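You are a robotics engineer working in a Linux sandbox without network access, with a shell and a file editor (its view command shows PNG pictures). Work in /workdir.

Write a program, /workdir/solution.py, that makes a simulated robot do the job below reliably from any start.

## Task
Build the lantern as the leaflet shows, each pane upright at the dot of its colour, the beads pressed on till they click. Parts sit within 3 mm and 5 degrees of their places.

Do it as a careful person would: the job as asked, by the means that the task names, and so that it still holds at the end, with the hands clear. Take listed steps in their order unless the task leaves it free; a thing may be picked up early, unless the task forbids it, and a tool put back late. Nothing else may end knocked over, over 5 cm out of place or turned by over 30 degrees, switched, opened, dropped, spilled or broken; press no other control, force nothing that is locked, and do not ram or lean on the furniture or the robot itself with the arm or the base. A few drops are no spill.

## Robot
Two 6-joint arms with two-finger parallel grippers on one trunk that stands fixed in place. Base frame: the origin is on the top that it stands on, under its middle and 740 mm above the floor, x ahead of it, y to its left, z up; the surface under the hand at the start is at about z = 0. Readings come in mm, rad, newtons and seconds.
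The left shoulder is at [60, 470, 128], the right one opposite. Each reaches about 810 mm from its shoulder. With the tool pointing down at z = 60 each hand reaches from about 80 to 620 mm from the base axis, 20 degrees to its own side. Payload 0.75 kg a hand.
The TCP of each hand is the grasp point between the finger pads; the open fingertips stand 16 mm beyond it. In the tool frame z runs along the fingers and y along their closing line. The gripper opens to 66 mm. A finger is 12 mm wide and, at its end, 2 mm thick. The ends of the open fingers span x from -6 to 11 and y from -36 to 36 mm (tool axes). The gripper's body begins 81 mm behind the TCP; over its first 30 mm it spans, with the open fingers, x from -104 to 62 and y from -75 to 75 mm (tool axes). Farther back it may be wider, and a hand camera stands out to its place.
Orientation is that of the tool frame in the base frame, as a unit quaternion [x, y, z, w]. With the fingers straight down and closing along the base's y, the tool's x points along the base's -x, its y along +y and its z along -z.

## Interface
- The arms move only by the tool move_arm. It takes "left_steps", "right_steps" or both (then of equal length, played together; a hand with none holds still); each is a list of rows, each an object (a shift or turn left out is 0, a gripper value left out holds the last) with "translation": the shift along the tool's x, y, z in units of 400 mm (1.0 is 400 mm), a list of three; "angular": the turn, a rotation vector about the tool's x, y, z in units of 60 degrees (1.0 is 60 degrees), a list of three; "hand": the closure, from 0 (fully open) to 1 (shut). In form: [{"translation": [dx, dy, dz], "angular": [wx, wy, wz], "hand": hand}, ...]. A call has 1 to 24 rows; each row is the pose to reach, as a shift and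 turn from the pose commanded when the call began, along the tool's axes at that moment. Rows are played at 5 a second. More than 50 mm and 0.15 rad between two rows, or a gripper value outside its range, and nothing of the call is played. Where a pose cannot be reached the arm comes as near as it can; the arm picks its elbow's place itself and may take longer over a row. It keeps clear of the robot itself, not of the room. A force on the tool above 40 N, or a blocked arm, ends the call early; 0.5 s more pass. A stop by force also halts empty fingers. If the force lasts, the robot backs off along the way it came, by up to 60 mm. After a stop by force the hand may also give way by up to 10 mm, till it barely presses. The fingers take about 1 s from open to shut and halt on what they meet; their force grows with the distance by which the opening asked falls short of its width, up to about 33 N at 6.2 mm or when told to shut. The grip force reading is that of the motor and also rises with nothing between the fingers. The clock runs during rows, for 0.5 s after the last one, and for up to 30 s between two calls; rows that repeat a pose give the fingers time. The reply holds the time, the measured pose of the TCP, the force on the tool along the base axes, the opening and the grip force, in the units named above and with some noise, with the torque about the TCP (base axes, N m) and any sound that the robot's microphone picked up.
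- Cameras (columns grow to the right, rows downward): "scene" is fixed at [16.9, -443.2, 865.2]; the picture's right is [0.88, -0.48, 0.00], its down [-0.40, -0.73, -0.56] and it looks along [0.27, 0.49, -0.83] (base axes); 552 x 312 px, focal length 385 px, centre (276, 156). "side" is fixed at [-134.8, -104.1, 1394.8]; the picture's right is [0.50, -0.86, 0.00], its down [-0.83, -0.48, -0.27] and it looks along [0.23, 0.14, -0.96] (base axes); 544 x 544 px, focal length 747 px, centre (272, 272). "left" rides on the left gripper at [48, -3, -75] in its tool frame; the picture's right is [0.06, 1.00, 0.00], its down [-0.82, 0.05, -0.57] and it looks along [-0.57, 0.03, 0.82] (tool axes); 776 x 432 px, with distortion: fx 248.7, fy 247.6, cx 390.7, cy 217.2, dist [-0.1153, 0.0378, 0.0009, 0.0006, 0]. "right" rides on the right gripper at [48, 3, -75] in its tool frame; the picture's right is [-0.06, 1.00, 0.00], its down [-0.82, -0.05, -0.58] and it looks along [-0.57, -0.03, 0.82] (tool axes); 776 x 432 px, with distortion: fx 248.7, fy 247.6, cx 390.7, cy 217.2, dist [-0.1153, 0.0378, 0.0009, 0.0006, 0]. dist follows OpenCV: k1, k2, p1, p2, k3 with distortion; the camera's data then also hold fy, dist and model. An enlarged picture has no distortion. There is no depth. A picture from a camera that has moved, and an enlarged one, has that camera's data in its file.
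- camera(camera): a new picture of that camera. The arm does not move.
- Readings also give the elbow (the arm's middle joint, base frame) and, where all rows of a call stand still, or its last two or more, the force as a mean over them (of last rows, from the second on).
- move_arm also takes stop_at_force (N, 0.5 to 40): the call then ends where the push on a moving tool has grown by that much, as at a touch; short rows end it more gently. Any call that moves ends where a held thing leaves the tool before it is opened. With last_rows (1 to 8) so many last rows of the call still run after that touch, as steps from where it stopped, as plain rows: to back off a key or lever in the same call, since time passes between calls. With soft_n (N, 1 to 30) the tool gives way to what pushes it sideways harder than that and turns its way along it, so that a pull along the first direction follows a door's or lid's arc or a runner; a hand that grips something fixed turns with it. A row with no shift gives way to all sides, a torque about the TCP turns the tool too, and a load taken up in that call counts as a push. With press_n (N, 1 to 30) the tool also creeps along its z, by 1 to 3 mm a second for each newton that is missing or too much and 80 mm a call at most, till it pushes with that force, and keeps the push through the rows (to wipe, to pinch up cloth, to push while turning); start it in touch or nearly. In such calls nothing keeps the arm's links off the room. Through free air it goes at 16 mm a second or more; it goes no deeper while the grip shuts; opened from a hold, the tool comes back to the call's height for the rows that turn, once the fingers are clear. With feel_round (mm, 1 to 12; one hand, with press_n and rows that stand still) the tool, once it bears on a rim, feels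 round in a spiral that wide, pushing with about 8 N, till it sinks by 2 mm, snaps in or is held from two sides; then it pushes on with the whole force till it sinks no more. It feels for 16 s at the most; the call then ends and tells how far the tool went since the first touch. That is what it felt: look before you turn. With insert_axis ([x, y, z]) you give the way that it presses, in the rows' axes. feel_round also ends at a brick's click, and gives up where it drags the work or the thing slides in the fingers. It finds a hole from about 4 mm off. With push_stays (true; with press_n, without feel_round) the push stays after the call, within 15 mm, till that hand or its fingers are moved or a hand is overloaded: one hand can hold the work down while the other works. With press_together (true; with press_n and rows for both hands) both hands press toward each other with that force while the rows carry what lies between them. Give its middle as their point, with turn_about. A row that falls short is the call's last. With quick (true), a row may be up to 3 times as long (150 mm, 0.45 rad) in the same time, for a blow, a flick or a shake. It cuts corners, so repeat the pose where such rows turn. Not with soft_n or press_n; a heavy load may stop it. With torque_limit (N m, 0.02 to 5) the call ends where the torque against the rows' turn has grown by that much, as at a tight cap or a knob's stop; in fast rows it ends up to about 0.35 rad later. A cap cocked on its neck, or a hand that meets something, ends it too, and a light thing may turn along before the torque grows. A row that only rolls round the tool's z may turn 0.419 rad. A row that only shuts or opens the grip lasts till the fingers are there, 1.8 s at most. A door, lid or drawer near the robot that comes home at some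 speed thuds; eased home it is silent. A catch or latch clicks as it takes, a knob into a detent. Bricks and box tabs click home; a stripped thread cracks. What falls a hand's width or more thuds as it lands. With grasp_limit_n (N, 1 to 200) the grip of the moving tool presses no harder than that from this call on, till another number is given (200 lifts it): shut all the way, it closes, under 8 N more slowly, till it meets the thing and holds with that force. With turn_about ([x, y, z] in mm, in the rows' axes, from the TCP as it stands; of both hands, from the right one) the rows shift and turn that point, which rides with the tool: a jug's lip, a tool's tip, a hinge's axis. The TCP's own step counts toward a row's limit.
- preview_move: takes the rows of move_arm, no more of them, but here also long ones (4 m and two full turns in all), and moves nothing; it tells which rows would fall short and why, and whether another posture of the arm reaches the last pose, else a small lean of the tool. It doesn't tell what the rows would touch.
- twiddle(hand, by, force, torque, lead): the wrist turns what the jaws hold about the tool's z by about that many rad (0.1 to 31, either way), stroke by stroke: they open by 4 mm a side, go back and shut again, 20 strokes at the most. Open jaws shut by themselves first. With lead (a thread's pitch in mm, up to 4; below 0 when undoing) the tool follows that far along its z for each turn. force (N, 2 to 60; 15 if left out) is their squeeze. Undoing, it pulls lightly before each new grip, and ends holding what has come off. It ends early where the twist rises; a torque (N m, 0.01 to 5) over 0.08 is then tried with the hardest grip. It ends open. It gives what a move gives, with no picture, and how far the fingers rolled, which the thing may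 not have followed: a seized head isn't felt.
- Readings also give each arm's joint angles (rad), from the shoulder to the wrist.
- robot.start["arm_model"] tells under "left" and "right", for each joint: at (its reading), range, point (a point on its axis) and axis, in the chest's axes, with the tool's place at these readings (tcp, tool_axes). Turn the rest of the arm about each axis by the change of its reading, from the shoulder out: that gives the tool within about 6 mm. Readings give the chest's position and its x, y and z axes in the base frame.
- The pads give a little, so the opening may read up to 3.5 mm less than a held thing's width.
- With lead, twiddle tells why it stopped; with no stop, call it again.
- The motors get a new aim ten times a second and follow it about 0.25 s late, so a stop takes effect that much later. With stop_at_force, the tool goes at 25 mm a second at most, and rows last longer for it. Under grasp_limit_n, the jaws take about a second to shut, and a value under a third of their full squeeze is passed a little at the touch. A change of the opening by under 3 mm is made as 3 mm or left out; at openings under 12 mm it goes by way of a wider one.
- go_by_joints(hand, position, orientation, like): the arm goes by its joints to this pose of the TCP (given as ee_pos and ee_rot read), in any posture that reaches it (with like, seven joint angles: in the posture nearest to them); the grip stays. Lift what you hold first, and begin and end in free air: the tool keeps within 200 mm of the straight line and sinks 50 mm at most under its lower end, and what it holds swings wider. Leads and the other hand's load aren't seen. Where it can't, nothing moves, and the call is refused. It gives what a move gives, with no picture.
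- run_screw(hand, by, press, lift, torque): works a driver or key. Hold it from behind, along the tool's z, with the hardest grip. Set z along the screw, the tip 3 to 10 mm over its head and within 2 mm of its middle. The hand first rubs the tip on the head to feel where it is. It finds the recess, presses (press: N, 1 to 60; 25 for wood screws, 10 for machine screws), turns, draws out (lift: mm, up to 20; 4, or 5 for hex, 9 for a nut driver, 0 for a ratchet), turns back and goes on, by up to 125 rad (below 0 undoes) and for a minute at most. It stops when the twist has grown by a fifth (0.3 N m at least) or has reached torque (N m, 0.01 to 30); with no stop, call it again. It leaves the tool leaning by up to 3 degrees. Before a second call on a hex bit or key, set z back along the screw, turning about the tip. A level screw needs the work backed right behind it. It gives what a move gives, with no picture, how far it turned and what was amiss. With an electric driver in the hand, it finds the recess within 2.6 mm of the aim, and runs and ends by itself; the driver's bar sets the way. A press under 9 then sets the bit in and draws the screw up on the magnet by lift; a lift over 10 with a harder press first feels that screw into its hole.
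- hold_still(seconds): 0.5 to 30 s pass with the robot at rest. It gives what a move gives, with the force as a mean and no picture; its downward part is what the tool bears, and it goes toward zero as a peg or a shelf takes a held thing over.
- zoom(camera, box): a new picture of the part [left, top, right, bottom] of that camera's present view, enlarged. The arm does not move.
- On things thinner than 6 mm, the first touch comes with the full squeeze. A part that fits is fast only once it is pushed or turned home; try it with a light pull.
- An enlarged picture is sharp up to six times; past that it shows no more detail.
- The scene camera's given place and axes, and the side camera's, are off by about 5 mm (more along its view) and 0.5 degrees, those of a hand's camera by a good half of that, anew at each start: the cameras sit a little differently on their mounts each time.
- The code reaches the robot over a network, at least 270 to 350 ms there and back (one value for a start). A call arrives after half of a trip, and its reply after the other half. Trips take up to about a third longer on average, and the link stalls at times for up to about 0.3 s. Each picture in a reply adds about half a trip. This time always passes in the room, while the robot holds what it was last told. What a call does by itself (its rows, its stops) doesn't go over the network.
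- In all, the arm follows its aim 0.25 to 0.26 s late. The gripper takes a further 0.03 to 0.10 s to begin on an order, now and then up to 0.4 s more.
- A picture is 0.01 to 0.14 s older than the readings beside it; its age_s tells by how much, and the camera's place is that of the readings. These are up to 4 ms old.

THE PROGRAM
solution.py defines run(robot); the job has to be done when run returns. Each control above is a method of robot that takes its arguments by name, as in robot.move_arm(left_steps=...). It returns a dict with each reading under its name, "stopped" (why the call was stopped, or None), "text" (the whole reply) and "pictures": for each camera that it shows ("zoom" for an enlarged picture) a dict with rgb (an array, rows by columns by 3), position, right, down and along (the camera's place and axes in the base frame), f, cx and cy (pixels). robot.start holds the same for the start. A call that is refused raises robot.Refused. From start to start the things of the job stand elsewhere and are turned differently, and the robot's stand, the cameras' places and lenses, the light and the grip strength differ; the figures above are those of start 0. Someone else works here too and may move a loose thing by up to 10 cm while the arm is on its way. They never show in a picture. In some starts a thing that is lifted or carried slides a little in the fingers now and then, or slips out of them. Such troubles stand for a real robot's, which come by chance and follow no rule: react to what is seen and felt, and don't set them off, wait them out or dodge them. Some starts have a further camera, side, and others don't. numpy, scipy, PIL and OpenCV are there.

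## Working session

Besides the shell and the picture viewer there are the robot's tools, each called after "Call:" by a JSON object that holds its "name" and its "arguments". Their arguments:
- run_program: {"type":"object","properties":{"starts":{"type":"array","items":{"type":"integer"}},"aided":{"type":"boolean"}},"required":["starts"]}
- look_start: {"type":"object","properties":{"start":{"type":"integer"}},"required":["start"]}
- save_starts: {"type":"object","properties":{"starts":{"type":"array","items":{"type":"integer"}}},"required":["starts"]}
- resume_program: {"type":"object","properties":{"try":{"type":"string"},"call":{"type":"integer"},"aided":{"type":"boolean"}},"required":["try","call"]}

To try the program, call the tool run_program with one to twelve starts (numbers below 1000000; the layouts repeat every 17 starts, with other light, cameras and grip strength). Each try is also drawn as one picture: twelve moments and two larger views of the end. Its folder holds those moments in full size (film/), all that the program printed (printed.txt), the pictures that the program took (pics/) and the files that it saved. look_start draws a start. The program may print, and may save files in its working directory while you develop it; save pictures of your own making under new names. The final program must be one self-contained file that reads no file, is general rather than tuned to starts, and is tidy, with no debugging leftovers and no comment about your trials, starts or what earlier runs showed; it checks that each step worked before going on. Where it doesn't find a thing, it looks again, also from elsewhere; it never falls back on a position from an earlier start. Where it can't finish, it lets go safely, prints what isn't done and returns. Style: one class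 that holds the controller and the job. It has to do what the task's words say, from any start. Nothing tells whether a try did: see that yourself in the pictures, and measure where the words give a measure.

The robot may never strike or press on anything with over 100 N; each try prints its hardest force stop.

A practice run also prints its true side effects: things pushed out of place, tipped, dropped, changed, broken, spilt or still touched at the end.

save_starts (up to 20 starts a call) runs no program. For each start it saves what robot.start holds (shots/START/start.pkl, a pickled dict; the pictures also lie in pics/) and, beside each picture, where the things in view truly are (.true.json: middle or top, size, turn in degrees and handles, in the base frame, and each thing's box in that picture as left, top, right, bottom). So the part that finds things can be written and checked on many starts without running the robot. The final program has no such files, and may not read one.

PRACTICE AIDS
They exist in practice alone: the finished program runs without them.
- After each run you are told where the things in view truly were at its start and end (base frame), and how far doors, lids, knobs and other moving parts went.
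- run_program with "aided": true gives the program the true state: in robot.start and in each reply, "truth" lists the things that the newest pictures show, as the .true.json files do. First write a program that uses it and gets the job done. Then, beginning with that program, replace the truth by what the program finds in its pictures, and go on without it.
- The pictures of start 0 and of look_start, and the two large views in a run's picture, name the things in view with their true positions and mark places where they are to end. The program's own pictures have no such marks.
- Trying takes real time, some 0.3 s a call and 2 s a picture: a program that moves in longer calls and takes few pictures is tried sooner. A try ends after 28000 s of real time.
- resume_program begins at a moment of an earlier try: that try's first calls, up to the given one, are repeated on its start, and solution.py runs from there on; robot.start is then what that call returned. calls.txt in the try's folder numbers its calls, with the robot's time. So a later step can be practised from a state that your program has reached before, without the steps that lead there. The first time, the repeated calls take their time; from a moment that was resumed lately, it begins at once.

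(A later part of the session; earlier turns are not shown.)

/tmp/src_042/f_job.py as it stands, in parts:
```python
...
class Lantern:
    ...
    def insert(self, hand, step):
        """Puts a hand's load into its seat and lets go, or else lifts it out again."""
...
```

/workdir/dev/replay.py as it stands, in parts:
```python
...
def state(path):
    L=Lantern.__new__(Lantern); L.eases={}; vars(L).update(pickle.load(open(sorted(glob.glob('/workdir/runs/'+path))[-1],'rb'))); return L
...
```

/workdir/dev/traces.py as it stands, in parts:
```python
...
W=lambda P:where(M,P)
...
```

```bash
cd /workdir && cat > /tmp/e.py <<'EOF'
import sys; sys.path.insert(0,'/workdir/dev')
from replay import *
for r in ('038_start55','039_start72','042_start89','039_start84','038_start67','042_start90','042_start64'):
    L=state(r+'/ck_*survey*'); print(r,'base',W(L.base.local))
    for h in HANDS:
        a,n=L.arms[h],L.nominal[h]; print('  ',h,np.degrees(a.usual),W(inv(n.root)@a.root),W(inv(n.camera)@a.camera))
EOF
python3 /tmp/e.py; grep calibrate runs/042_start89/log.txt runs/039_start72/log.txt runs/042_start90/log.txt -A1 | cut -c1-300; cat dev/evalcal.py | head -40; grep -n "solve_errors" dev/traces.py
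```

```text
038_start55 base (93.5 266.1 0.0|0.0 0.0 60.1)
   left [-0.35 -0.22 -1.07 -2.84 -3.03 -1.16] (-0.4 0.5 0.9|-0.4 -0.5 -0.1) (-0.5 1.4 -2.0|0.2 0.0 0.0)
   right [-0.03 -0.09 -0.03 -0.58  0.95  2.85] (0.4 -0.5 -2.2|0.1 -1.1 -0.0) (-0.4 -1.7 5.0|-0.2 0.3 0.3)
039_start72 base (97.7 266.5 0.0|0.0 0.0 60.3)
   left [-0.17 -0.24 -0.78 -2.91 -2.86 -1.64] (-0.2 1.4 -2.4|-0.2 -0.6 -0.1) (-0.5 2.4 -3.8|0.1 -0.1 -0.1)
   right [-0.02 -0.23  0.65 -0.64  1.28  2.52] (0.2 -1.4 -3.4|-0.1 -0.6 -0.0) (1.1 0.5 3.7|-0.1 0.5 0.3)
042_start89 base (95.6 268.8 0.0|0.0 0.0 60.1)
   left [-0.65  0.2  -1.11 -2.78 -2.99 -2.56] (-0.7 1.2 -0.6|0.0 -0.5 -0.2) (-4.1 5.7 1.5|0.4 0.2 0.1)
   right [ 0.04 -0.23  0.33 -0.58  1.03  2.92] (0.7 -1.2 -2.8|0.1 -0.9 0.0) (-1.8 1.3 0.2|-0.3 0.2 0.2)
039_start84 base (90.8 224.2 0.0|0.0 0.0 -0.4)
   left [-0.13  0.08  0.36  0.47  0.09  1.84] (-0.8 1.0 0.6|-0.0 0.5 -0.0) (-1.4 -0.8 -4.8|-0.3 -0.2 -0.1)
   right [-0.58  0.53 -0.1   1.61  0.98 -0.59] (0.8 -1.0 -1.4|0.2 0.6 -0.2) (-1.4 -0.2 -4.0|-0.0 -0.1 -0.0)
038_start67 base (89.0 224.0 0.0|0.0 0.0 -0.3)
   left [-0.48  0.18  0.46  0.51  0.16  1.33] (-1.1 1.3 1.0|0.1 0.5 -0.2) (2.5 1.7 6.4|0.2 -0.2 -0.1)
   right [-0.45  0.79  0.03  1.67  1.02 -0.69] (1.1 -1.3 -1.1|-0.1 0.3 -0.2) (0.4 0.3 -0.5|0.2 -0.1 -0.1)
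042_start90 base (158.0 48.5 0.0|0.0 0.0 16.0)
   left [-0.12 -0.16 -0.18 -0.04 -2.21  2.93] (-0.7 0.3 1.8|0.1 -0.1 -0.0) (-0.3 -1.6 0.4|0.1 -0.0 0.0)
   right [-0.5  -0.3   0.22  1.4  -0.17 -0.87] (0.7 -0.3 0.2|-0.0 -0.2 -0.2) (0.9 2.9 8.3|0.2 0.1 0.1)
042_start64 base (468.4 -21.0 0.0|0.0 0.0 -1.3)
   left [-0.07 -0.58 -0.33  1.95  0.83 -2.41] (0.5 -1.8 3.5|0.1 -0.4 -0.0) (-1.6 -2.2 -3.0|0.1 0.1 0.0)
   right [ 0.49 -0.04  0.13 -1.27 -0.91  1.49] (-0.5 1.8 1.4|0.0 0.3 0.2) (-0.9 0.3 1.5|0.0 -0.0 0.0)
runs/042_start89/log.txt:[62 128s] calibrate True (95.6 268.8 0.0|0.0 0.0 60.1) {'green': 2, 'blue': 1, 'red': 3, 'yellow': 0} [0.29 0.32 0.19 0.4  0.79 0.54 0.43 0.2  0.33 0.31 0.25 0.66 0.14 0.21 0.24 0.16]
runs/042_start89/log.txt-[62 128s] find leaflet 0.26@497,-30
--
runs/039_start72/log.txt:[61 122s] calibrate True (97.7 266.5 0.0|0.0 0.0 60.3) {'green': 2, 'blue': 1, 'red': 3, 'yellow': 0} [0.37 0.3  0.31 0.34 0.17 0.37 0.36 0.43 0.46 0.23 0.75 0.7  0.3  0.17 0.18 0.17]
runs/039_start72/log.txt-[61 122s] find leaflet 0.29@508,-35
--
runs/042_start90/log.txt:[66 152s] calibrate True (158.0 48.5 0.0|0.0 0.0 16.0) {'green': 0, 'blue': 3, 'red': 1, 'yellow': 2} [0.14 0.21 0.2  0.33 0.16 0.26 0.42 0.52 0.35 0.22 0.23 0.24 0.22 0.13 0.4  0.28]
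runs/042_start90/log.txt-[66 152s] find leaflet 0.50@569,48
import sys; sys.path.insert(0,'/workdir/dev')
from evalsight import *
import re
T=[tuple(eval(m[1])[:2])+(float(m[2]),) for m in re.finditer(r'lantern base (\[.*?\]) \[.*?\] (\S+)',open('/workdir/truth_all.txt').read())]
f=M.solve_errors
def g(*a): r=f(*a); print('   ',len(r[2]),W(r[1]),np.round(np.sort(r[2])[::-1][:5],1),f'med {np.median(r[2]):.2f}'); return r
M.solve_errors=g
for run in sys.argv[1:]:
    L,shots=load(run); was=(W(L.base.local),L.dots) if L.base else ''; L.base=L.find_base(shots[:7]); L.scene=[L.base]
    print(run,'true',T[int(run.split('start')[1])%17],'was',was)
    print('   ',L.calibrate([s for s in shots[7:] if s.picture['f']>300]),L.dots)
7:for n in('seek','refine','solve_errors'): spy(n)
10:trace('calibrate',lambda s,a,r:f'{r} {W(s.base.local)} {s.dots} {M.last_solve_errors[2] if r else 0}')
```

```bash
cd /workdir && cat dev/evalsight.py dev/evalstock.py; head -c 900 truth_all.txt; wc -l truth_all.txt; head -12 runs/042_start89/calls.txt | cut -c1-200
```

```text
import sys; sys.path.insert(0,'/workdir/dev')
from replay import *
from fake import Fake
def pics(run):
    for f in sorted(glob.glob(f'/workdir/runs/{run}/pics/*.json')):
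        p=json.load(open(f)); p['rgb']=cv2.imread(f[:-4]+'png')[...,::-1].copy(); yield os.path.basename(f)[:-5],p
def load(run):
    S=int(run.split('start')[1]); it=pics(run); start={}
    for _ in range(4):
        n,p=next(it)
        if n.startswith('000'): start[n[4:]]=p
    L=state(f'{run}/ck_*survey*') if glob.glob(f'/workdir/runs/{run}/ck_*survey*') else None
    if L is None:
        F=Fake.__new__(Fake); F.start=pickle.load(open(f'/workdir/shots/{S}/start.pkl','rb')); L=Lantern(F)
    L.arms={h:corrected_arm(L.nominal[h],0*ERROR_PLAY) for h in HANDS}
    park={h:arm_angles(L.arms[h],shift(290,L.arms[h].root[1,3],350)@turn(Y,np.pi)) for h in HANDS}
    shots=[]; hand='left'
    for n,p in pics(run):
        if n.startswith('000'): continue
        if len(shots) and np.allclose(p['position'],start['scene']['position'],atol=1): break
        k=len(shots); 
        if k==0: shots.append(SimpleNamespace(camera='scene',picture=p,gaps=dict(left=66,right=66),angles=park)); continue
        best=None
        for h in HANDS:
            a=arm_angles(L.nominal[h],camera_pose(p)@inv(L.nominal[h].camera))
            if np.isfinite(a).all():
                c=comfort(L.arms[h],a[None])[0]; 
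        h='left' if k<4 else 'right' if k<7 else 'left' if k<17 else 'right'
        shots.append(SimpleNamespace(camera=h,picture=p,gaps=dict(left=66,right=66),angles={**park,h:arm_angles(L.nominal[h],camera_pose(p)@inv(L.nominal[h].camera))}))
        if k==26: break
    return L,shots
def old(L,shot):
    view=L.view(shot); base=L.base; play=play_of(6,3.2)
    for scale in (1, np.array([1, 1, 1, 0.3, 0.3, 0.5])): seek([view], loose(view, play * scale), [base], things=[base])
    return refine([view], [loose(view, 2 * play)], [base], [base])[id(base)][0],view
def new(L,shot):
    view=L.view(shot); base=L.base; play=play_of(6,3.2)
    poses=next(likely_places([view],base.shape,{},[]))@turn(Z,np.arange(4)*QUARTER)
    seen=max(poses,key=lambda p:np.trace(inv(base.local)@p)); view.pose=base.local@inv(seen)@view.pose
    seek([view],loose(view,play*(1,1,1,.3,.3,2)),[base],things=[base])
    for scale in (np.array([2, 2, 1, 0.5, 0.5, 0.5]), np.array([1, 1, 1, 0.3, 0.3, 0.5])): seek([view], loose(view, play * scale), [base], things=[base])
    return refine([view], [loose(view, 2 * play)], [base], [base])[id(base)][0],view
if __name__=='__main__':
  for run in sys.argv[1:]:
    L,shots=load(run); L.base=L.find_base(shots[:7]); print(run,W(L.base.local)); L.scene=[L.base]
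    for f in (old,new):
        t0=time.time(); out=[]
        for s in shots[7:]:
            if s.picture['f']<300: continue
            sh,v=f(L,s); out.append(f'{s.camera[0]}{100*sh:.0f}/{np.degrees(np.linalg.norm(untwist(inv(L.view(s).pose)@v.pose)[3:])):.1f}')
        print(' ',f.__name__,*out,f'{time.time()-t0:.0f}s')
import sys; sys.path.insert(0,'/workdir/dev')
from evalfit import *
for run in sys.argv[1:]:
    L=state(f'{run}/ck_*_survey*'); upgrade(L); old=list(L.scene); shots=pickle.load(open(f'/workdir/runs/{run}/shots.pkl','rb')); t0=time.time()
    b=L.find_base(shots[:7]); L.scene=[L.base]
    ok=L.take_stock(L.settle_views(shots))
    d=lambda t:min(np.linalg.norm((pose_of(t)-pose_of(o))[:3,3]) for o in old if o.kind==t.kind) if any(o.kind==t.kind for o in old) else -1
    print(run,ok,f'base {d(b):.0f}',' '.join(f'{t.kind[:2]}{t.likeness:.2f}'+(f'!{d(t):.0f}' if abs(d(t))>2 or d(t)<0 else '') for t in L.scene[1:]),f'{time.time()-t0:.0f}s',flush=True)
--- 0
   battery tea light [261.0, 355.0, 18.0] [38.0, 38.0, 36.0] 102.0 0 {}
   cap bead [86.0, -159.0, 9.0] [18.0, 18.0, 18.0] -105.0 0 {}
   cap bead [124.0, -33.0, 9.0] [18.0, 18.0, 18.0] -102.0 0 {}
   cap bead [140.0, 6.0, 9.0] [18.0, 18.0, 18.0] -158.0 0 {}
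   cap bead [193.0, -39.0, 9.0] [18.0, 18.0, 18.0] -4.0 0 {}
   grooved post [85.0, 229.0, 45.0] [24.0, 24.0, 90.0] 174.0 0 {}
   grooved post [165.0, 96.0, 45.0] [24.0, 24.0, 90.0] -75.0 0 {}
   grooved post [268.0, 280.0, 45.0] [24.0, 24.0, 90.0] 59.0 0 {}
   grooved post [344.0, 208.0, 45.0] [24.0, 24.0, 90.0] -125.0 0 {}
   lantern base [320.0, 52.0, 62.0] [124.0, 124.0, 124.0] 156.0 0 {}
   lantern pane [228.0, -263.0, 51.0] [69.0, 3.0, 89.0] -5.0 2 {}
   lantern pane [233.0, -214.0, 51.0] [69.0, 3.0, 89.0] -5.0 2 {}
   lantern pane [238.0, -161.0, 51.0] [69.0, 3.0, 89.0] -5.0 2 {}
   lantern pane [242.0, -114.0, 51.0] [69289 truth_all.txt
1 2.3 s move_arm
2 4.7 s move_arm
3 5.7 s go_by_joints
4 9.2 s move_arm
5 10.2 s go_by_joints
6 12.8 s move_arm
7 13.2 s zoom
8 16.9 s move_arm
9 17.2 s zoom
10 20.8 s move_arm
11 21.1 s zoom
12 23.9 s move_arm
```

```bash
cd /workdir && ls && wc -l src/* && cat src/e_body.py
```

```text
dev
m1.png
m2.png
m3.png
mont.py
pics
runs
shots
solution.py
src
start0
truth_all.txt
      0 src/__pycache__
    127 src/a_head.py
    198 src/b_shapes.py
    311 src/c_vision.py
     41 src/d_calib.py
    164 src/e_body.py
   1114 src/f_job.py
   1955 totalwc: src/__pycache__: Is a directory
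```

```bash
cd /workdir && sed -n 1,420p src/f_job.py
```

```text
from e_body import *
#<<<

# ---------------------------------------------------------------- the job

ROOM = 25.0         # kept round the arm and its load on the way
HOVER = 140.0       # the height of a part's foot when it is brought over the base
LIFT = 35.0         # how far a part goes straight up from the table
RELEASE = 14.0      # how far the fingers open to let a part go
FLAT = np.array([1, 1, 0, 0, 0, 1.0])                   # the play of a thing that stands on the table
FINEST = 3.5        # pixels to a mm, at most, in an enlarged picture
VIEW_PLAY = np.array([1.0] * 3 + [0.3 * DEG] * 3)
PANE_PLAY = np.array([1.5, 1.5, 0, 0, 1.5 * DEG, 0])    # in its slot of the block
LYING = shift(z=12) @ turn(Y, QUARTER) @ shift(z=-45)   # a post on its side
STOCK = {"leaflet": 1, "block": 1, "roof": 1, "post": 4, "light": 1, "bead": 4}
# The share of a part's outline that must be found for the part to count as seen.
LEAST = {"light": 0.45, "post": 0.5, "pane": 0.5, "roof": 0.5, "bead": 0.25}
# The widths of the searches that are made for a part at each degree of doubt about where it is.
SEARCHES = {0.25: (0.5,), 1: (1, 0.4), 5: (3, 1, 0.4)}
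# How high above its seat a part's foot comes free of what it slides on or into.
ENTRY = {"light": 5.0, "post": ROD_TIP - DECK, "pane": POST_TOP - DECK,
         "roof": ROD_TIP - POST_TOP, "bead": ROD_TIP - ROOF_TOP}
# How hard, in N, a part may be pushed before it has entered its seat.
TOUCH = {"light": 0, "post": 5, "pane": 5, "roof": 5, "bead": 10}
# How far above its seat a part may be let go.
LOOSE = {"light": 2.7, "post": 8.0, "pane": 8.0, "roof": 4.0, "bead": 4.0}


def play_of(length, angle):
    return np.array([length] * 3 + [angle * DEG] * 3)


def new_thing(kind, form, local, parent=None):
    return SimpleNamespace(kind=kind, hold=kind, shape=form, local=local, parent=parent, rest=np.eye(4),
                           colour=None, seated=False, likeness=1.0, misses=0)


def corners(thing, tools=None):
    boxes = thing.shape.boxes
    return apply(pose_of(thing, tools), skin([(boxes[:, 0].min(axis=0), boxes[:, 1].max(axis=0))], 999))


class Lantern:
    """Drives both arms, keeps track of the parts and puts them together."""

    def __init__(self, robot):
        self.robot, self.reply = robot, robot.start
        self.lenses = {name: robot.start["pictures"][name] for name in HANDS + ("scene",)}
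        self.balance = {name: table_grey(lens) for name, lens in self.lenses.items()}
        self.nominal = {hand: nominal_arm(robot.start, hand) for hand in HANDS}
        for hand, arm in self.nominal.items():
            arm.camera = inv(self.reading(hand)) @ camera_pose(self.lenses[hand])
        self.arms = {hand: corrected_arm(self.nominal[hand], 0 * ERROR_PLAY) for hand in HANDS}
        self.drives = {hand: SimpleNamespace() for hand in HANDS}
        for hand in HANDS:
            self.lose_aim(hand)
        self.fixtures = np.vstack([MAST] + [FOOT + (*arm.root[:2, 3], 0) for arm in self.nominal.values()])
        self.fixture_cloud = skin(self.fixtures, 14)
        self.floor = 260.0      # nothing goes lower till the table has been looked over
        self.scene, self.base, self.dots, self.table, self.eases = [], None, {}, None, {}
        self.snaps, self.troubles = 0, (RuntimeError, robot.Refused)
        self.barred = {hand: [] for hand in HANDS}
        self.rng = np.random.default_rng(0)

    # ------------------------------------------------------------ readings

    def call(self, control, **arguments):
        """Uses one of the robot's controls, and counts the beads that are heard to snap on or pop off."""
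        reply = getattr(self.robot, control)(**arguments)
        heard = " ".join(re.findall("heard:.*", reply["text"]))
        self.snaps += len(re.findall("snap|click", heard)) - heard.count("pop")
        return reply

    def reading(self, hand):
        pose = shift(*self.reply[hand + "_ee_pos"])
        pose[:3, :3] = Rotation.from_quat(self.reply[hand + "_ee_rot"]).as_matrix()
        return pose

    def angles(self, hand):
        return arm_angles(self.nominal[hand], self.reading(hand)) + self.arms[hand].offsets

    def tool(self, hand):
        return tool_pose(self.arms[hand], self.angles(hand))

    def tools(self):
        return {hand: self.tool(hand) for hand in HANDS}

    def gap(self, hand):
        return self.reply[hand + "_finger_gap"]

    def load(self, hand):
        return next((thing for thing in self.scene if thing.parent == hand), None)

    # ------------------------------------------------------------ moving

    def lose_aim(self, hand):
        """Goes on from the reading, where the pose that the robot aims at isn't known."""
        vars(self.drives[hand]).update(aim=self.reading(hand), goal=self.angles(hand), lead=-sag(self.angles(hand)),
                                       slack=np.zeros(6), known=False)

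    def correct(self, hand, by):
        """Takes an arm's angles to be by so much larger than they were thought to be."""
        self.arms[hand].offsets = self.arms[hand].offsets + by
        self.drives[hand].goal = self.drives[hand].goal + by

    def renew_aim(self, hand):
        """Gives the robot a known pose to aim at."""
        drive = self.drives[hand]
        angles = self.angles(hand)
        pose = tool_pose(self.nominal[hand], angles + sag(angles) - self.arms[hand].offsets)
        try:
            self.reply = self.call("go_by_joints", hand=hand, position=pose[:3, 3].tolist(),
                                   orientation=Rotation.from_matrix(pose[:3, :3]).as_quat().tolist(),
                                   like=self.reply[hand + "_joint angles"])
        except self.robot.Refused:
            return
        self.lose_aim(hand)
        if not self.reply["stopped"]:
            drive.aim, drive.known, drive.lead = pose, True, np.zeros(6)

    def play(self, hand, path, gap=None, push=0.0):
        """Sends an arm through these angles, each a little ahead for friction, and by push. Returns
        whether it went all the way."""
        drive, aims = self.drives[hand], [self.drives[hand].aim]
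        if not np.isfinite(path).all():
            raise RuntimeError("a pose is out of reach")
        for angles in path:
            drive.slack = np.clip(drive.slack + 6 * (angles - drive.goal), -FRICTION, FRICTION)
            drive.goal = angles
            ahead = angles + sag(angles) + drive.lead + drive.slack + push
            aims.extend(between(aims[-1], tool_pose(self.nominal[hand], ahead - self.arms[hand].offsets), 48, 340))
        closure = {} if gap is None else {"hand": 1 - gap / OPEN}
        for first in range(1, len(aims), 24):
            moves = [untwist(inv(drive.aim) @ aim) for aim in aims[first:first + 24]]
            rows = [{"translation": (move[:3] / 400).tolist(), "angular": (move[3:] / (60 * DEG)).tolist(), **closure}
                    for move in moves]
            self.reply = self.call("move_arm", **{hand + "_steps": rows})
            drive.aim = aims[first + len(rows) - 1]
            if "out of reach" in self.reply["text"]:
                self.barred[hand].append(drive.goal)
            if "out of reach" in self.reply["text"] or self.reply["stopped"]:
                self.lose_aim(hand)
                return False
        return True

    def set_gap(self, hand, gap):
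        self.play(hand, [self.drives[hand].goal] * 2, gap)

    def slide(self, hand, pose, step=8.0, push=0.0):
        """Moves the tool in a straight line, by so many mm a row."""
        arm = self.arms[hand]
        poses = between(tool_pose(arm, self.drives[hand].goal), pose, step)
        path = arm_angles(arm, np.concatenate([poses, poses[-1:]]))
        if np.abs(np.diff(np.vstack([self.drives[hand].goal, path]), axis=0)).max() > 0.5:
            raise RuntimeError("the wrist is at its end")
        return self.play(hand, path, push=push)

    def make_up(self, hand, pose, share=0.8):
        """Makes up, in later moves, for a share of what the tool is short of a pose. Returns that."""
        drive, short = self.drives[hand], np.clip(arm_angles(self.arms[hand], pose) - self.angles(hand), -0.02, 0.02)
        drive.lead = np.clip(drive.lead + share * np.nan_to_num(short), -0.04, 0.04)
        return short

    def settle(self, hand, pose, within, tries):
        """Moves the tool to a pose nearby, and makes up for what it falls short till the pads are
        within so many mm. Returns whether nothing held it back."""
        drive, going = self.drives[hand], self.slide(hand, pose)
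        for fade in 0.8 ** np.arange(tries):
            if not going or np.abs(apply(self.tool(hand) - pose, (0, 0, PAD))).max() < within:
                break
            drive.slack = np.clip(drive.slack + 4 * self.make_up(hand, pose, 0.7 * fade) * fade, -FRICTION, FRICTION)
            going = self.play(hand, [drive.goal] * 2)
        return going and np.abs(apply(self.tool(hand) - pose, (0, 0, PAD))).max() < within + 3

    def travel(self, hand, goal, gap=None):
        """Takes an arm to a posture by a free way. The fingers narrow to gap before, or widen to it after."""
        drive = self.drives[hand]
        if not np.isfinite(goal).all():
            raise RuntimeError("a pose is out of reach")
        if gap is not None and gap < self.gap(hand) - 3:
            self.set_gap(hand, gap)
        self.correct(hand, self.arms[hand].usual - self.arms[hand].offsets)
        if not drive.known and self.clearance(hand, self.angles(hand)[None])[0] > 12:
            self.renew_aim(hand)
        for stop in self.route(hand, goal):
            drive.lead = drive.lead * (not drive.known)
            speed = 0.75 if self.load(hand) else 1.0
            poses = tool_pose(self.arms[hand], np.linspace(drive.goal, stop, 9))
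            steps = np.array([untwist(move) for move in inv(poses[:-1]) @ poses[1:]])
            shifted, turned = np.linalg.norm(steps.reshape(-1, 2, 3), axis=2).max(axis=0)
            count = int(8 * max(shifted / 36, turned / 0.11) / speed) + 1
            parts = np.r_[np.arange(1, count + 1) / count, 1][:, None]
            if not self.play(hand, drive.goal + parts * (stop - drive.goal)):
                raise RuntimeError(f"the {hand} arm was stopped on its way")
            if span(self.angles(hand), stop) > 30:
                self.lose_aim(hand)
                self.barred[hand].append(stop)
                raise RuntimeError(f"the {hand} arm didn't get where it was sent")
        if gap is not None and gap > self.gap(hand) + 3:
            self.set_gap(hand, gap)

    def park(self, hand):
        x, y = self.arms[hand].root[:2, 3]
        goal = arm_angles(self.arms[hand], shift(x + 230, y, 350) @ turn(Y, np.pi))
        if span(self.angles(hand), goal) > 30:
            self.travel(hand, goal)

    # ------------------------------------------------------------ keeping clear

    def arm_points(self, hand, angles, gap=None):
        """Points over an arm and its gripper: as it is, with its load, or empty and open by gap."""
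        frames, load = arm_frames(self.arms[hand], angles), self.load(hand)
        parts = list(zip(frames, link_points(round(self.gap(hand) if gap is None else gap))))
        if load and gap is None:
            parts.append((frames[2] @ load.local, load.shape.cloud))
        return np.concatenate([apply(pose, points) for pose, points in parts], axis=-2)

    def obstacles(self, hand, ignore=None, other_arm=True):
        """Search trees of the things and of the other arm, each with the extra room that it needs."""
        things = [t for t in self.scene if t.parent not in HANDS and t is not ignore]
        clouds = [(np.vstack([self.fixture_cloud] + [apply(pose_of(t), t.shape.cloud) for t in things]), 0.0)]
        if other_arm:
            clouds.append((self.arm_points(OTHER[hand], self.angles(OTHER[hand])), 25.0))
        return [(cKDTree(cloud), extra) for cloud, extra in clouds]

    def clearance(self, hand, angles, gap=None, obstacles=None):
        """How near an arm comes to anything in each of these postures, up to a little over ROOM."""
        points, back = self.arm_points(hand, angles, gap), inv(tool_pose(self.arms[hand], angles))
        links = sum(len(part) for part in link_points(0)[:2])
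        room = np.minimum(points[:, links:, 2].min(axis=1) - self.floor, ROOM + 10)
        for tree, extra in obstacles or self.obstacles(hand):
            distances, numbers = tree.query(points, distance_upper_bound=ROOM + 10 + extra)
            nearest = np.take_along_axis(numbers, np.argpartition(distances, 50)[:, :50], axis=1) % tree.n
            inner = box_distance(apply(back, tree.data[nearest]), gripper_boxes(self.gap(hand) if gap is None else gap))
            room = np.minimum(room, np.minimum(distances.min(axis=1), inner) - extra)
        return room

    def allowed(self, hand, angles, spare):
        """Which postures have this much comfort and lie away from those that the arm has failed at."""
        fine = comfort(self.arms[hand], angles) > spare
        for barred in self.barred[hand]:
            fine &= span(angles, barred) > 45
        return fine

    def route(self, hand, goal, room=ROOM):
        """The stops of a short way to a posture that leaves this much room, or else a little less."""
        arm, obstacles = self.arms[hand], self.obstacles(hand)
        ends = np.array([self.drives[hand].goal, goal])
        at_ends = self.clearance(hand, ends, obstacles=obstacles)

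        def free(a, b):
            way = np.linspace(a, b, int(span(a, b) / 22) + 3)[1:-1]
            need = np.minimum((at_ends - 2 + room / 200 * span(way[:, None], ends)).min(axis=1), room)
            return all(np.all(self.clearance(hand, way[i::3], obstacles=obstacles) > need[i::3])
                       for i in range(min(3, len(way))))

        if free(*ends):
            return ends[1:]
        poses = tool_pose(arm, ends)
        near = [arm_angles(arm, moved) for far in (60, 130, 220)
                for moved in (shift(z=far) @ poses, poses @ shift(z=-far))]
        near += [ends + (0, rise, 0, 0, 0, 0) for rise in (0.15, 0.3, 0.5)]
        mixed = ends[0] + self.rng.uniform(0, 1, (60, 6)) * (ends[1] - ends[0])
        mixed += self.rng.normal((0, 0.35, 0, 0, 0, 0), 0.25, (60, 6))
        stops = np.vstack(near + [mixed])
        stops = stops[self.allowed(hand, stops, 0)]
        stops = np.vstack([ends, stops[self.clearance(hand, stops, obstacles=obstacles) > room]])
        lengths, tried = span(stops[:, None], stops) + 120, set()
        lengths[0, 1] = lengths[1, 0] = np.inf
        for _ in range(150):
            before, way = dijkstra(lengths, indices=1, return_predecessors=True)[1], [0]
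            while way[-1] not in (1, -9999):
                way.append(before[way[-1]])
            if way[-1] != 1:
                break
            for leg in zip(way, way[1:]):
                if leg not in tried and not free(*stops[list(leg)]):
                    lengths[leg] = lengths[leg[::-1]] = np.inf
                    break
                tried.add(leg)
            else:
                return stops[way[1:]]
        if room > 10:
            return self.route(hand, goal, 0.6 * room)
        self.barred[hand].append(goal)
        raise RuntimeError(f"the {hand} arm finds no free way")

    # ------------------------------------------------------------ looking

    def snap(self, camera, points=None):
        """An enlarged picture round these points, or of the whole view, with the arms' readings."""
        lens = self.lenses[camera]
        size = np.array(lens["rgb"].shape[1::-1])
        low, high = 0 * size, size
        if points is not None:
            pose = self.tool(camera) @ self.arms[camera].camera if camera in HANDS else camera_pose(lens)
            eye = SimpleNamespace(pose=pose, focal=lens["f"], centre=(lens["cx"], lens["cy"]))
            pixels = project(eye, points).clip(0, size)
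            least = max(1 / 6, lens["f"] / FINEST / np.linalg.norm(points.mean(axis=0) - pose[:3, 3]))
            half = size * np.clip(np.max((np.ptp(pixels, axis=0) * 1.1 + 8) / size), min(least, 1), 1) / 2
            middle = np.clip((pixels.min(axis=0) + pixels.max(axis=0)) / 2, half, size - half)
            low, high = middle - half, middle + half
        part = np.r_[low, high].clip(0, np.tile(size, 2))
        picture = self.call("zoom", camera=camera, box=part.tolist())["pictures"]["zoom"]
        read = {hand: self.reading(hand) for hand in HANDS}
        if camera in HANDS:
            read[camera] = camera_pose(picture) @ inv(self.nominal[camera].camera)
        return SimpleNamespace(camera=camera, picture=picture, gaps={hand: self.gap(hand) for hand in HANDS},
                               angles={hand: arm_angles(self.nominal[hand], read[hand]) for hand in HANDS})

    def view(self, shot):
        """A picture placed by what is now known of the arms."""
        view = make_view(shot.picture, self.balance[shot.camera], shot.camera)
        view.robot = [(np.eye(4), self.fixtures)]
        for hand, arm in self.arms.items():
            solids = arm_solids(arm, shot.angles[hand] + arm.offsets, shot.gaps[hand])
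            view.tools[hand] = solids[2][0]
            if hand == shot.camera:
                view.pose, solids = view.tools[hand] @ arm.camera, [(view.tools[hand], solids[2][1][:-1])]
            view.robot += solids
        return view

    def look(self, camera, points=None):
        return self.view(self.snap(camera, points))

    def viewpoints(self, hand, points, elevations, distances, rolls=(-70, -35, 0, 35, 70), aside=22, ignore=None):
        """Postures from which a hand's camera looks at some points, with the directions of sight
        and the share of the points that nothing hides."""
        arm, middle = self.arms[hand], points.mean(axis=0)
        grid = np.meshgrid(np.arange(0, 360, 15) * DEG, np.array(elevations) * DEG, distances)
        bearing, elevation, distance = map(np.ravel, grid)
        eyes = shift(*middle) @ turn(Z, bearing) @ turn(Y, QUARTER + elevation) @ shift(z=-distance)
        poses = eyes[:, None] @ turn(Z, np.array(rolls) * DEG) @ turn(Y, aside * DEG) @ shift(*-arm.camera[:3, 3])
        angles = arm_angles(arm, poses)
        fine = self.allowed(hand, angles, 0.1) & (poses[..., 2, 3] > self.floor + ROOM) & (poses[..., 0, 3] > 0)
        tools, other = self.tools(), OTHER[hand]
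        solids = [(np.eye(4), self.fixtures)] + arm_solids(self.arms[other], self.angles(other), self.gap(other))
        solids += [(pose_of(t, tools), t.shape.boxes) for t in self.scene if t is not ignore]
        shown = np.zeros(len(eyes))
        for i in np.flatnonzero(fine.any(axis=1)):
            shown[i] = 1 - np.any([hidden(points, eyes[i, :3, 3], *solid, own=True) for solid in solids], axis=0).mean()
        rows = np.nonzero(fine)[0]
        return angles[fine], eyes[rows, :3, 2], shown[rows]

    def best_free(self, hand, angles, merits):
        """The number of the best of these postures that is free."""
        obstacles = self.obstacles(hand)
        order = np.argsort(span(angles, self.angles(hand)) / 5000 - merits)
        for first in range(0, len(order), 20):
            few = order[first:first + 20]
            few = few[self.clearance(hand, angles[few], None if self.load(hand) else OPEN, obstacles) > ROOM]
            if len(few):
                return few[0]
        raise RuntimeError(f"the {hand} camera finds no place to look from")

    def go_best(self, hand, angles, merits, tries=3):
        """Takes an arm to the best of these postures that it can get to, and returns the number of that."""
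        best = self.best_free(hand, angles, merits)
        try:
            self.travel(hand, angles[best], None if self.load(hand) else OPEN)
        except RuntimeError:
            if tries == 1 or self.reply["stopped"]:
                raise
            return self.go_best(hand, angles, merits - 9 * (span(angles, angles[best]) < 120), tries - 1)
        return best

    def locate(self, thing, views, play, least=0.3):
        """Fits a thing to some views. If it isn't there, it stays as it was and False is returned."""
        before, scene = thing.local, [t for t in self.scene if t is not thing] + [thing]
        gain, shares = fit(views, loose(thing, play), scene, (1, 0.33))
        if len(views) > 1:
            shares = refine(views, [loose(thing, play / 3)] + [loose(view, VIEW_PLAY) for view in views], scene)
        share, count = shares[id(thing)]
        if gain < 0.2 or share < least or count < 15:
            thing.local = before
        return thing.local is not before

    # ------------------------------------------------------------ getting to know the table

    def look_over(self, hand, wide=0.0):
        """Pictures of a hand's side of the table from high above."""
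        side, shots = np.sign(self.arms[hand].root[1, 3]), []
        for x, y in ((400, 420), (145, 220), (380, 30)):
            points = oblong(60, 60, 0, np.array([x, side * y]) + self.rng.uniform(-wide, wide, 2))
            angles, sights, shown = self.viewpoints(hand, points, (50, 65, 80), (470, 540), range(-180, 180, 30), 12)
            with contextlib.suppress(RuntimeError):
                self.go_best(hand, angles, shown - sights[:, 2] + self.rng.uniform(0, wide / 300, len(shown)))
            shots.append(self.snap(hand))
        self.park(hand)
        return shots

    def find_base(self, shots):
        """The base's rough pose, from the picture that shows it best."""
        found = []
        for view in map(self.view, shots):
            base = new_thing("base", base_shape(), next(likely_places([view], base_shape(), {}, [])))
            gain, shares = fit([view], loose(base, FLAT * play_of(10, 7)), [base], (1, 0.4))
            share, count = shares[id(base)]
            found.append((gain * share * min(count, 100), base))
        return max(found, key=lambda pair: pair[0])[1]

    def look_at_base(self, hand, shots):
        """Close pictures of the base from several sides. Two of the whole view are added to shots."""
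        points = corners(self.base)
        angles, _, shown = self.viewpoints(hand, points, (30, 42, 55, 70, 82), (300, 360, 430, 520), ignore=self.base)
        far = np.linalg.norm(tool_pose(self.arms[hand], angles)[:, :3, 3] - points.mean(axis=0), axis=1)
        visited, close = [self.angles(hand)], []
        for count in range(8):
            novelty = np.linalg.norm((angles[:, None] - visited) * (2, 1.5, 1.5, 1, 1, 0.5), axis=2).min(axis=1)
            visited.append(angles[self.go_best(hand, angles, np.minimum(novelty, 1.5) + 3 * shown - far / 500)])
            close.append(self.snap(hand, points + 0.35 * (points - points.mean(axis=0))))
            if count % 4 == 0:
                shots.append(self.snap(hand))
        self.park(hand)
        return close

    def sight_base(self, shot, play):
        """A picture's view, moved within a play till it shows the base where that stands; or None."""
        view, scene = self.view(shot), [self.base]
        view.robot = []
```

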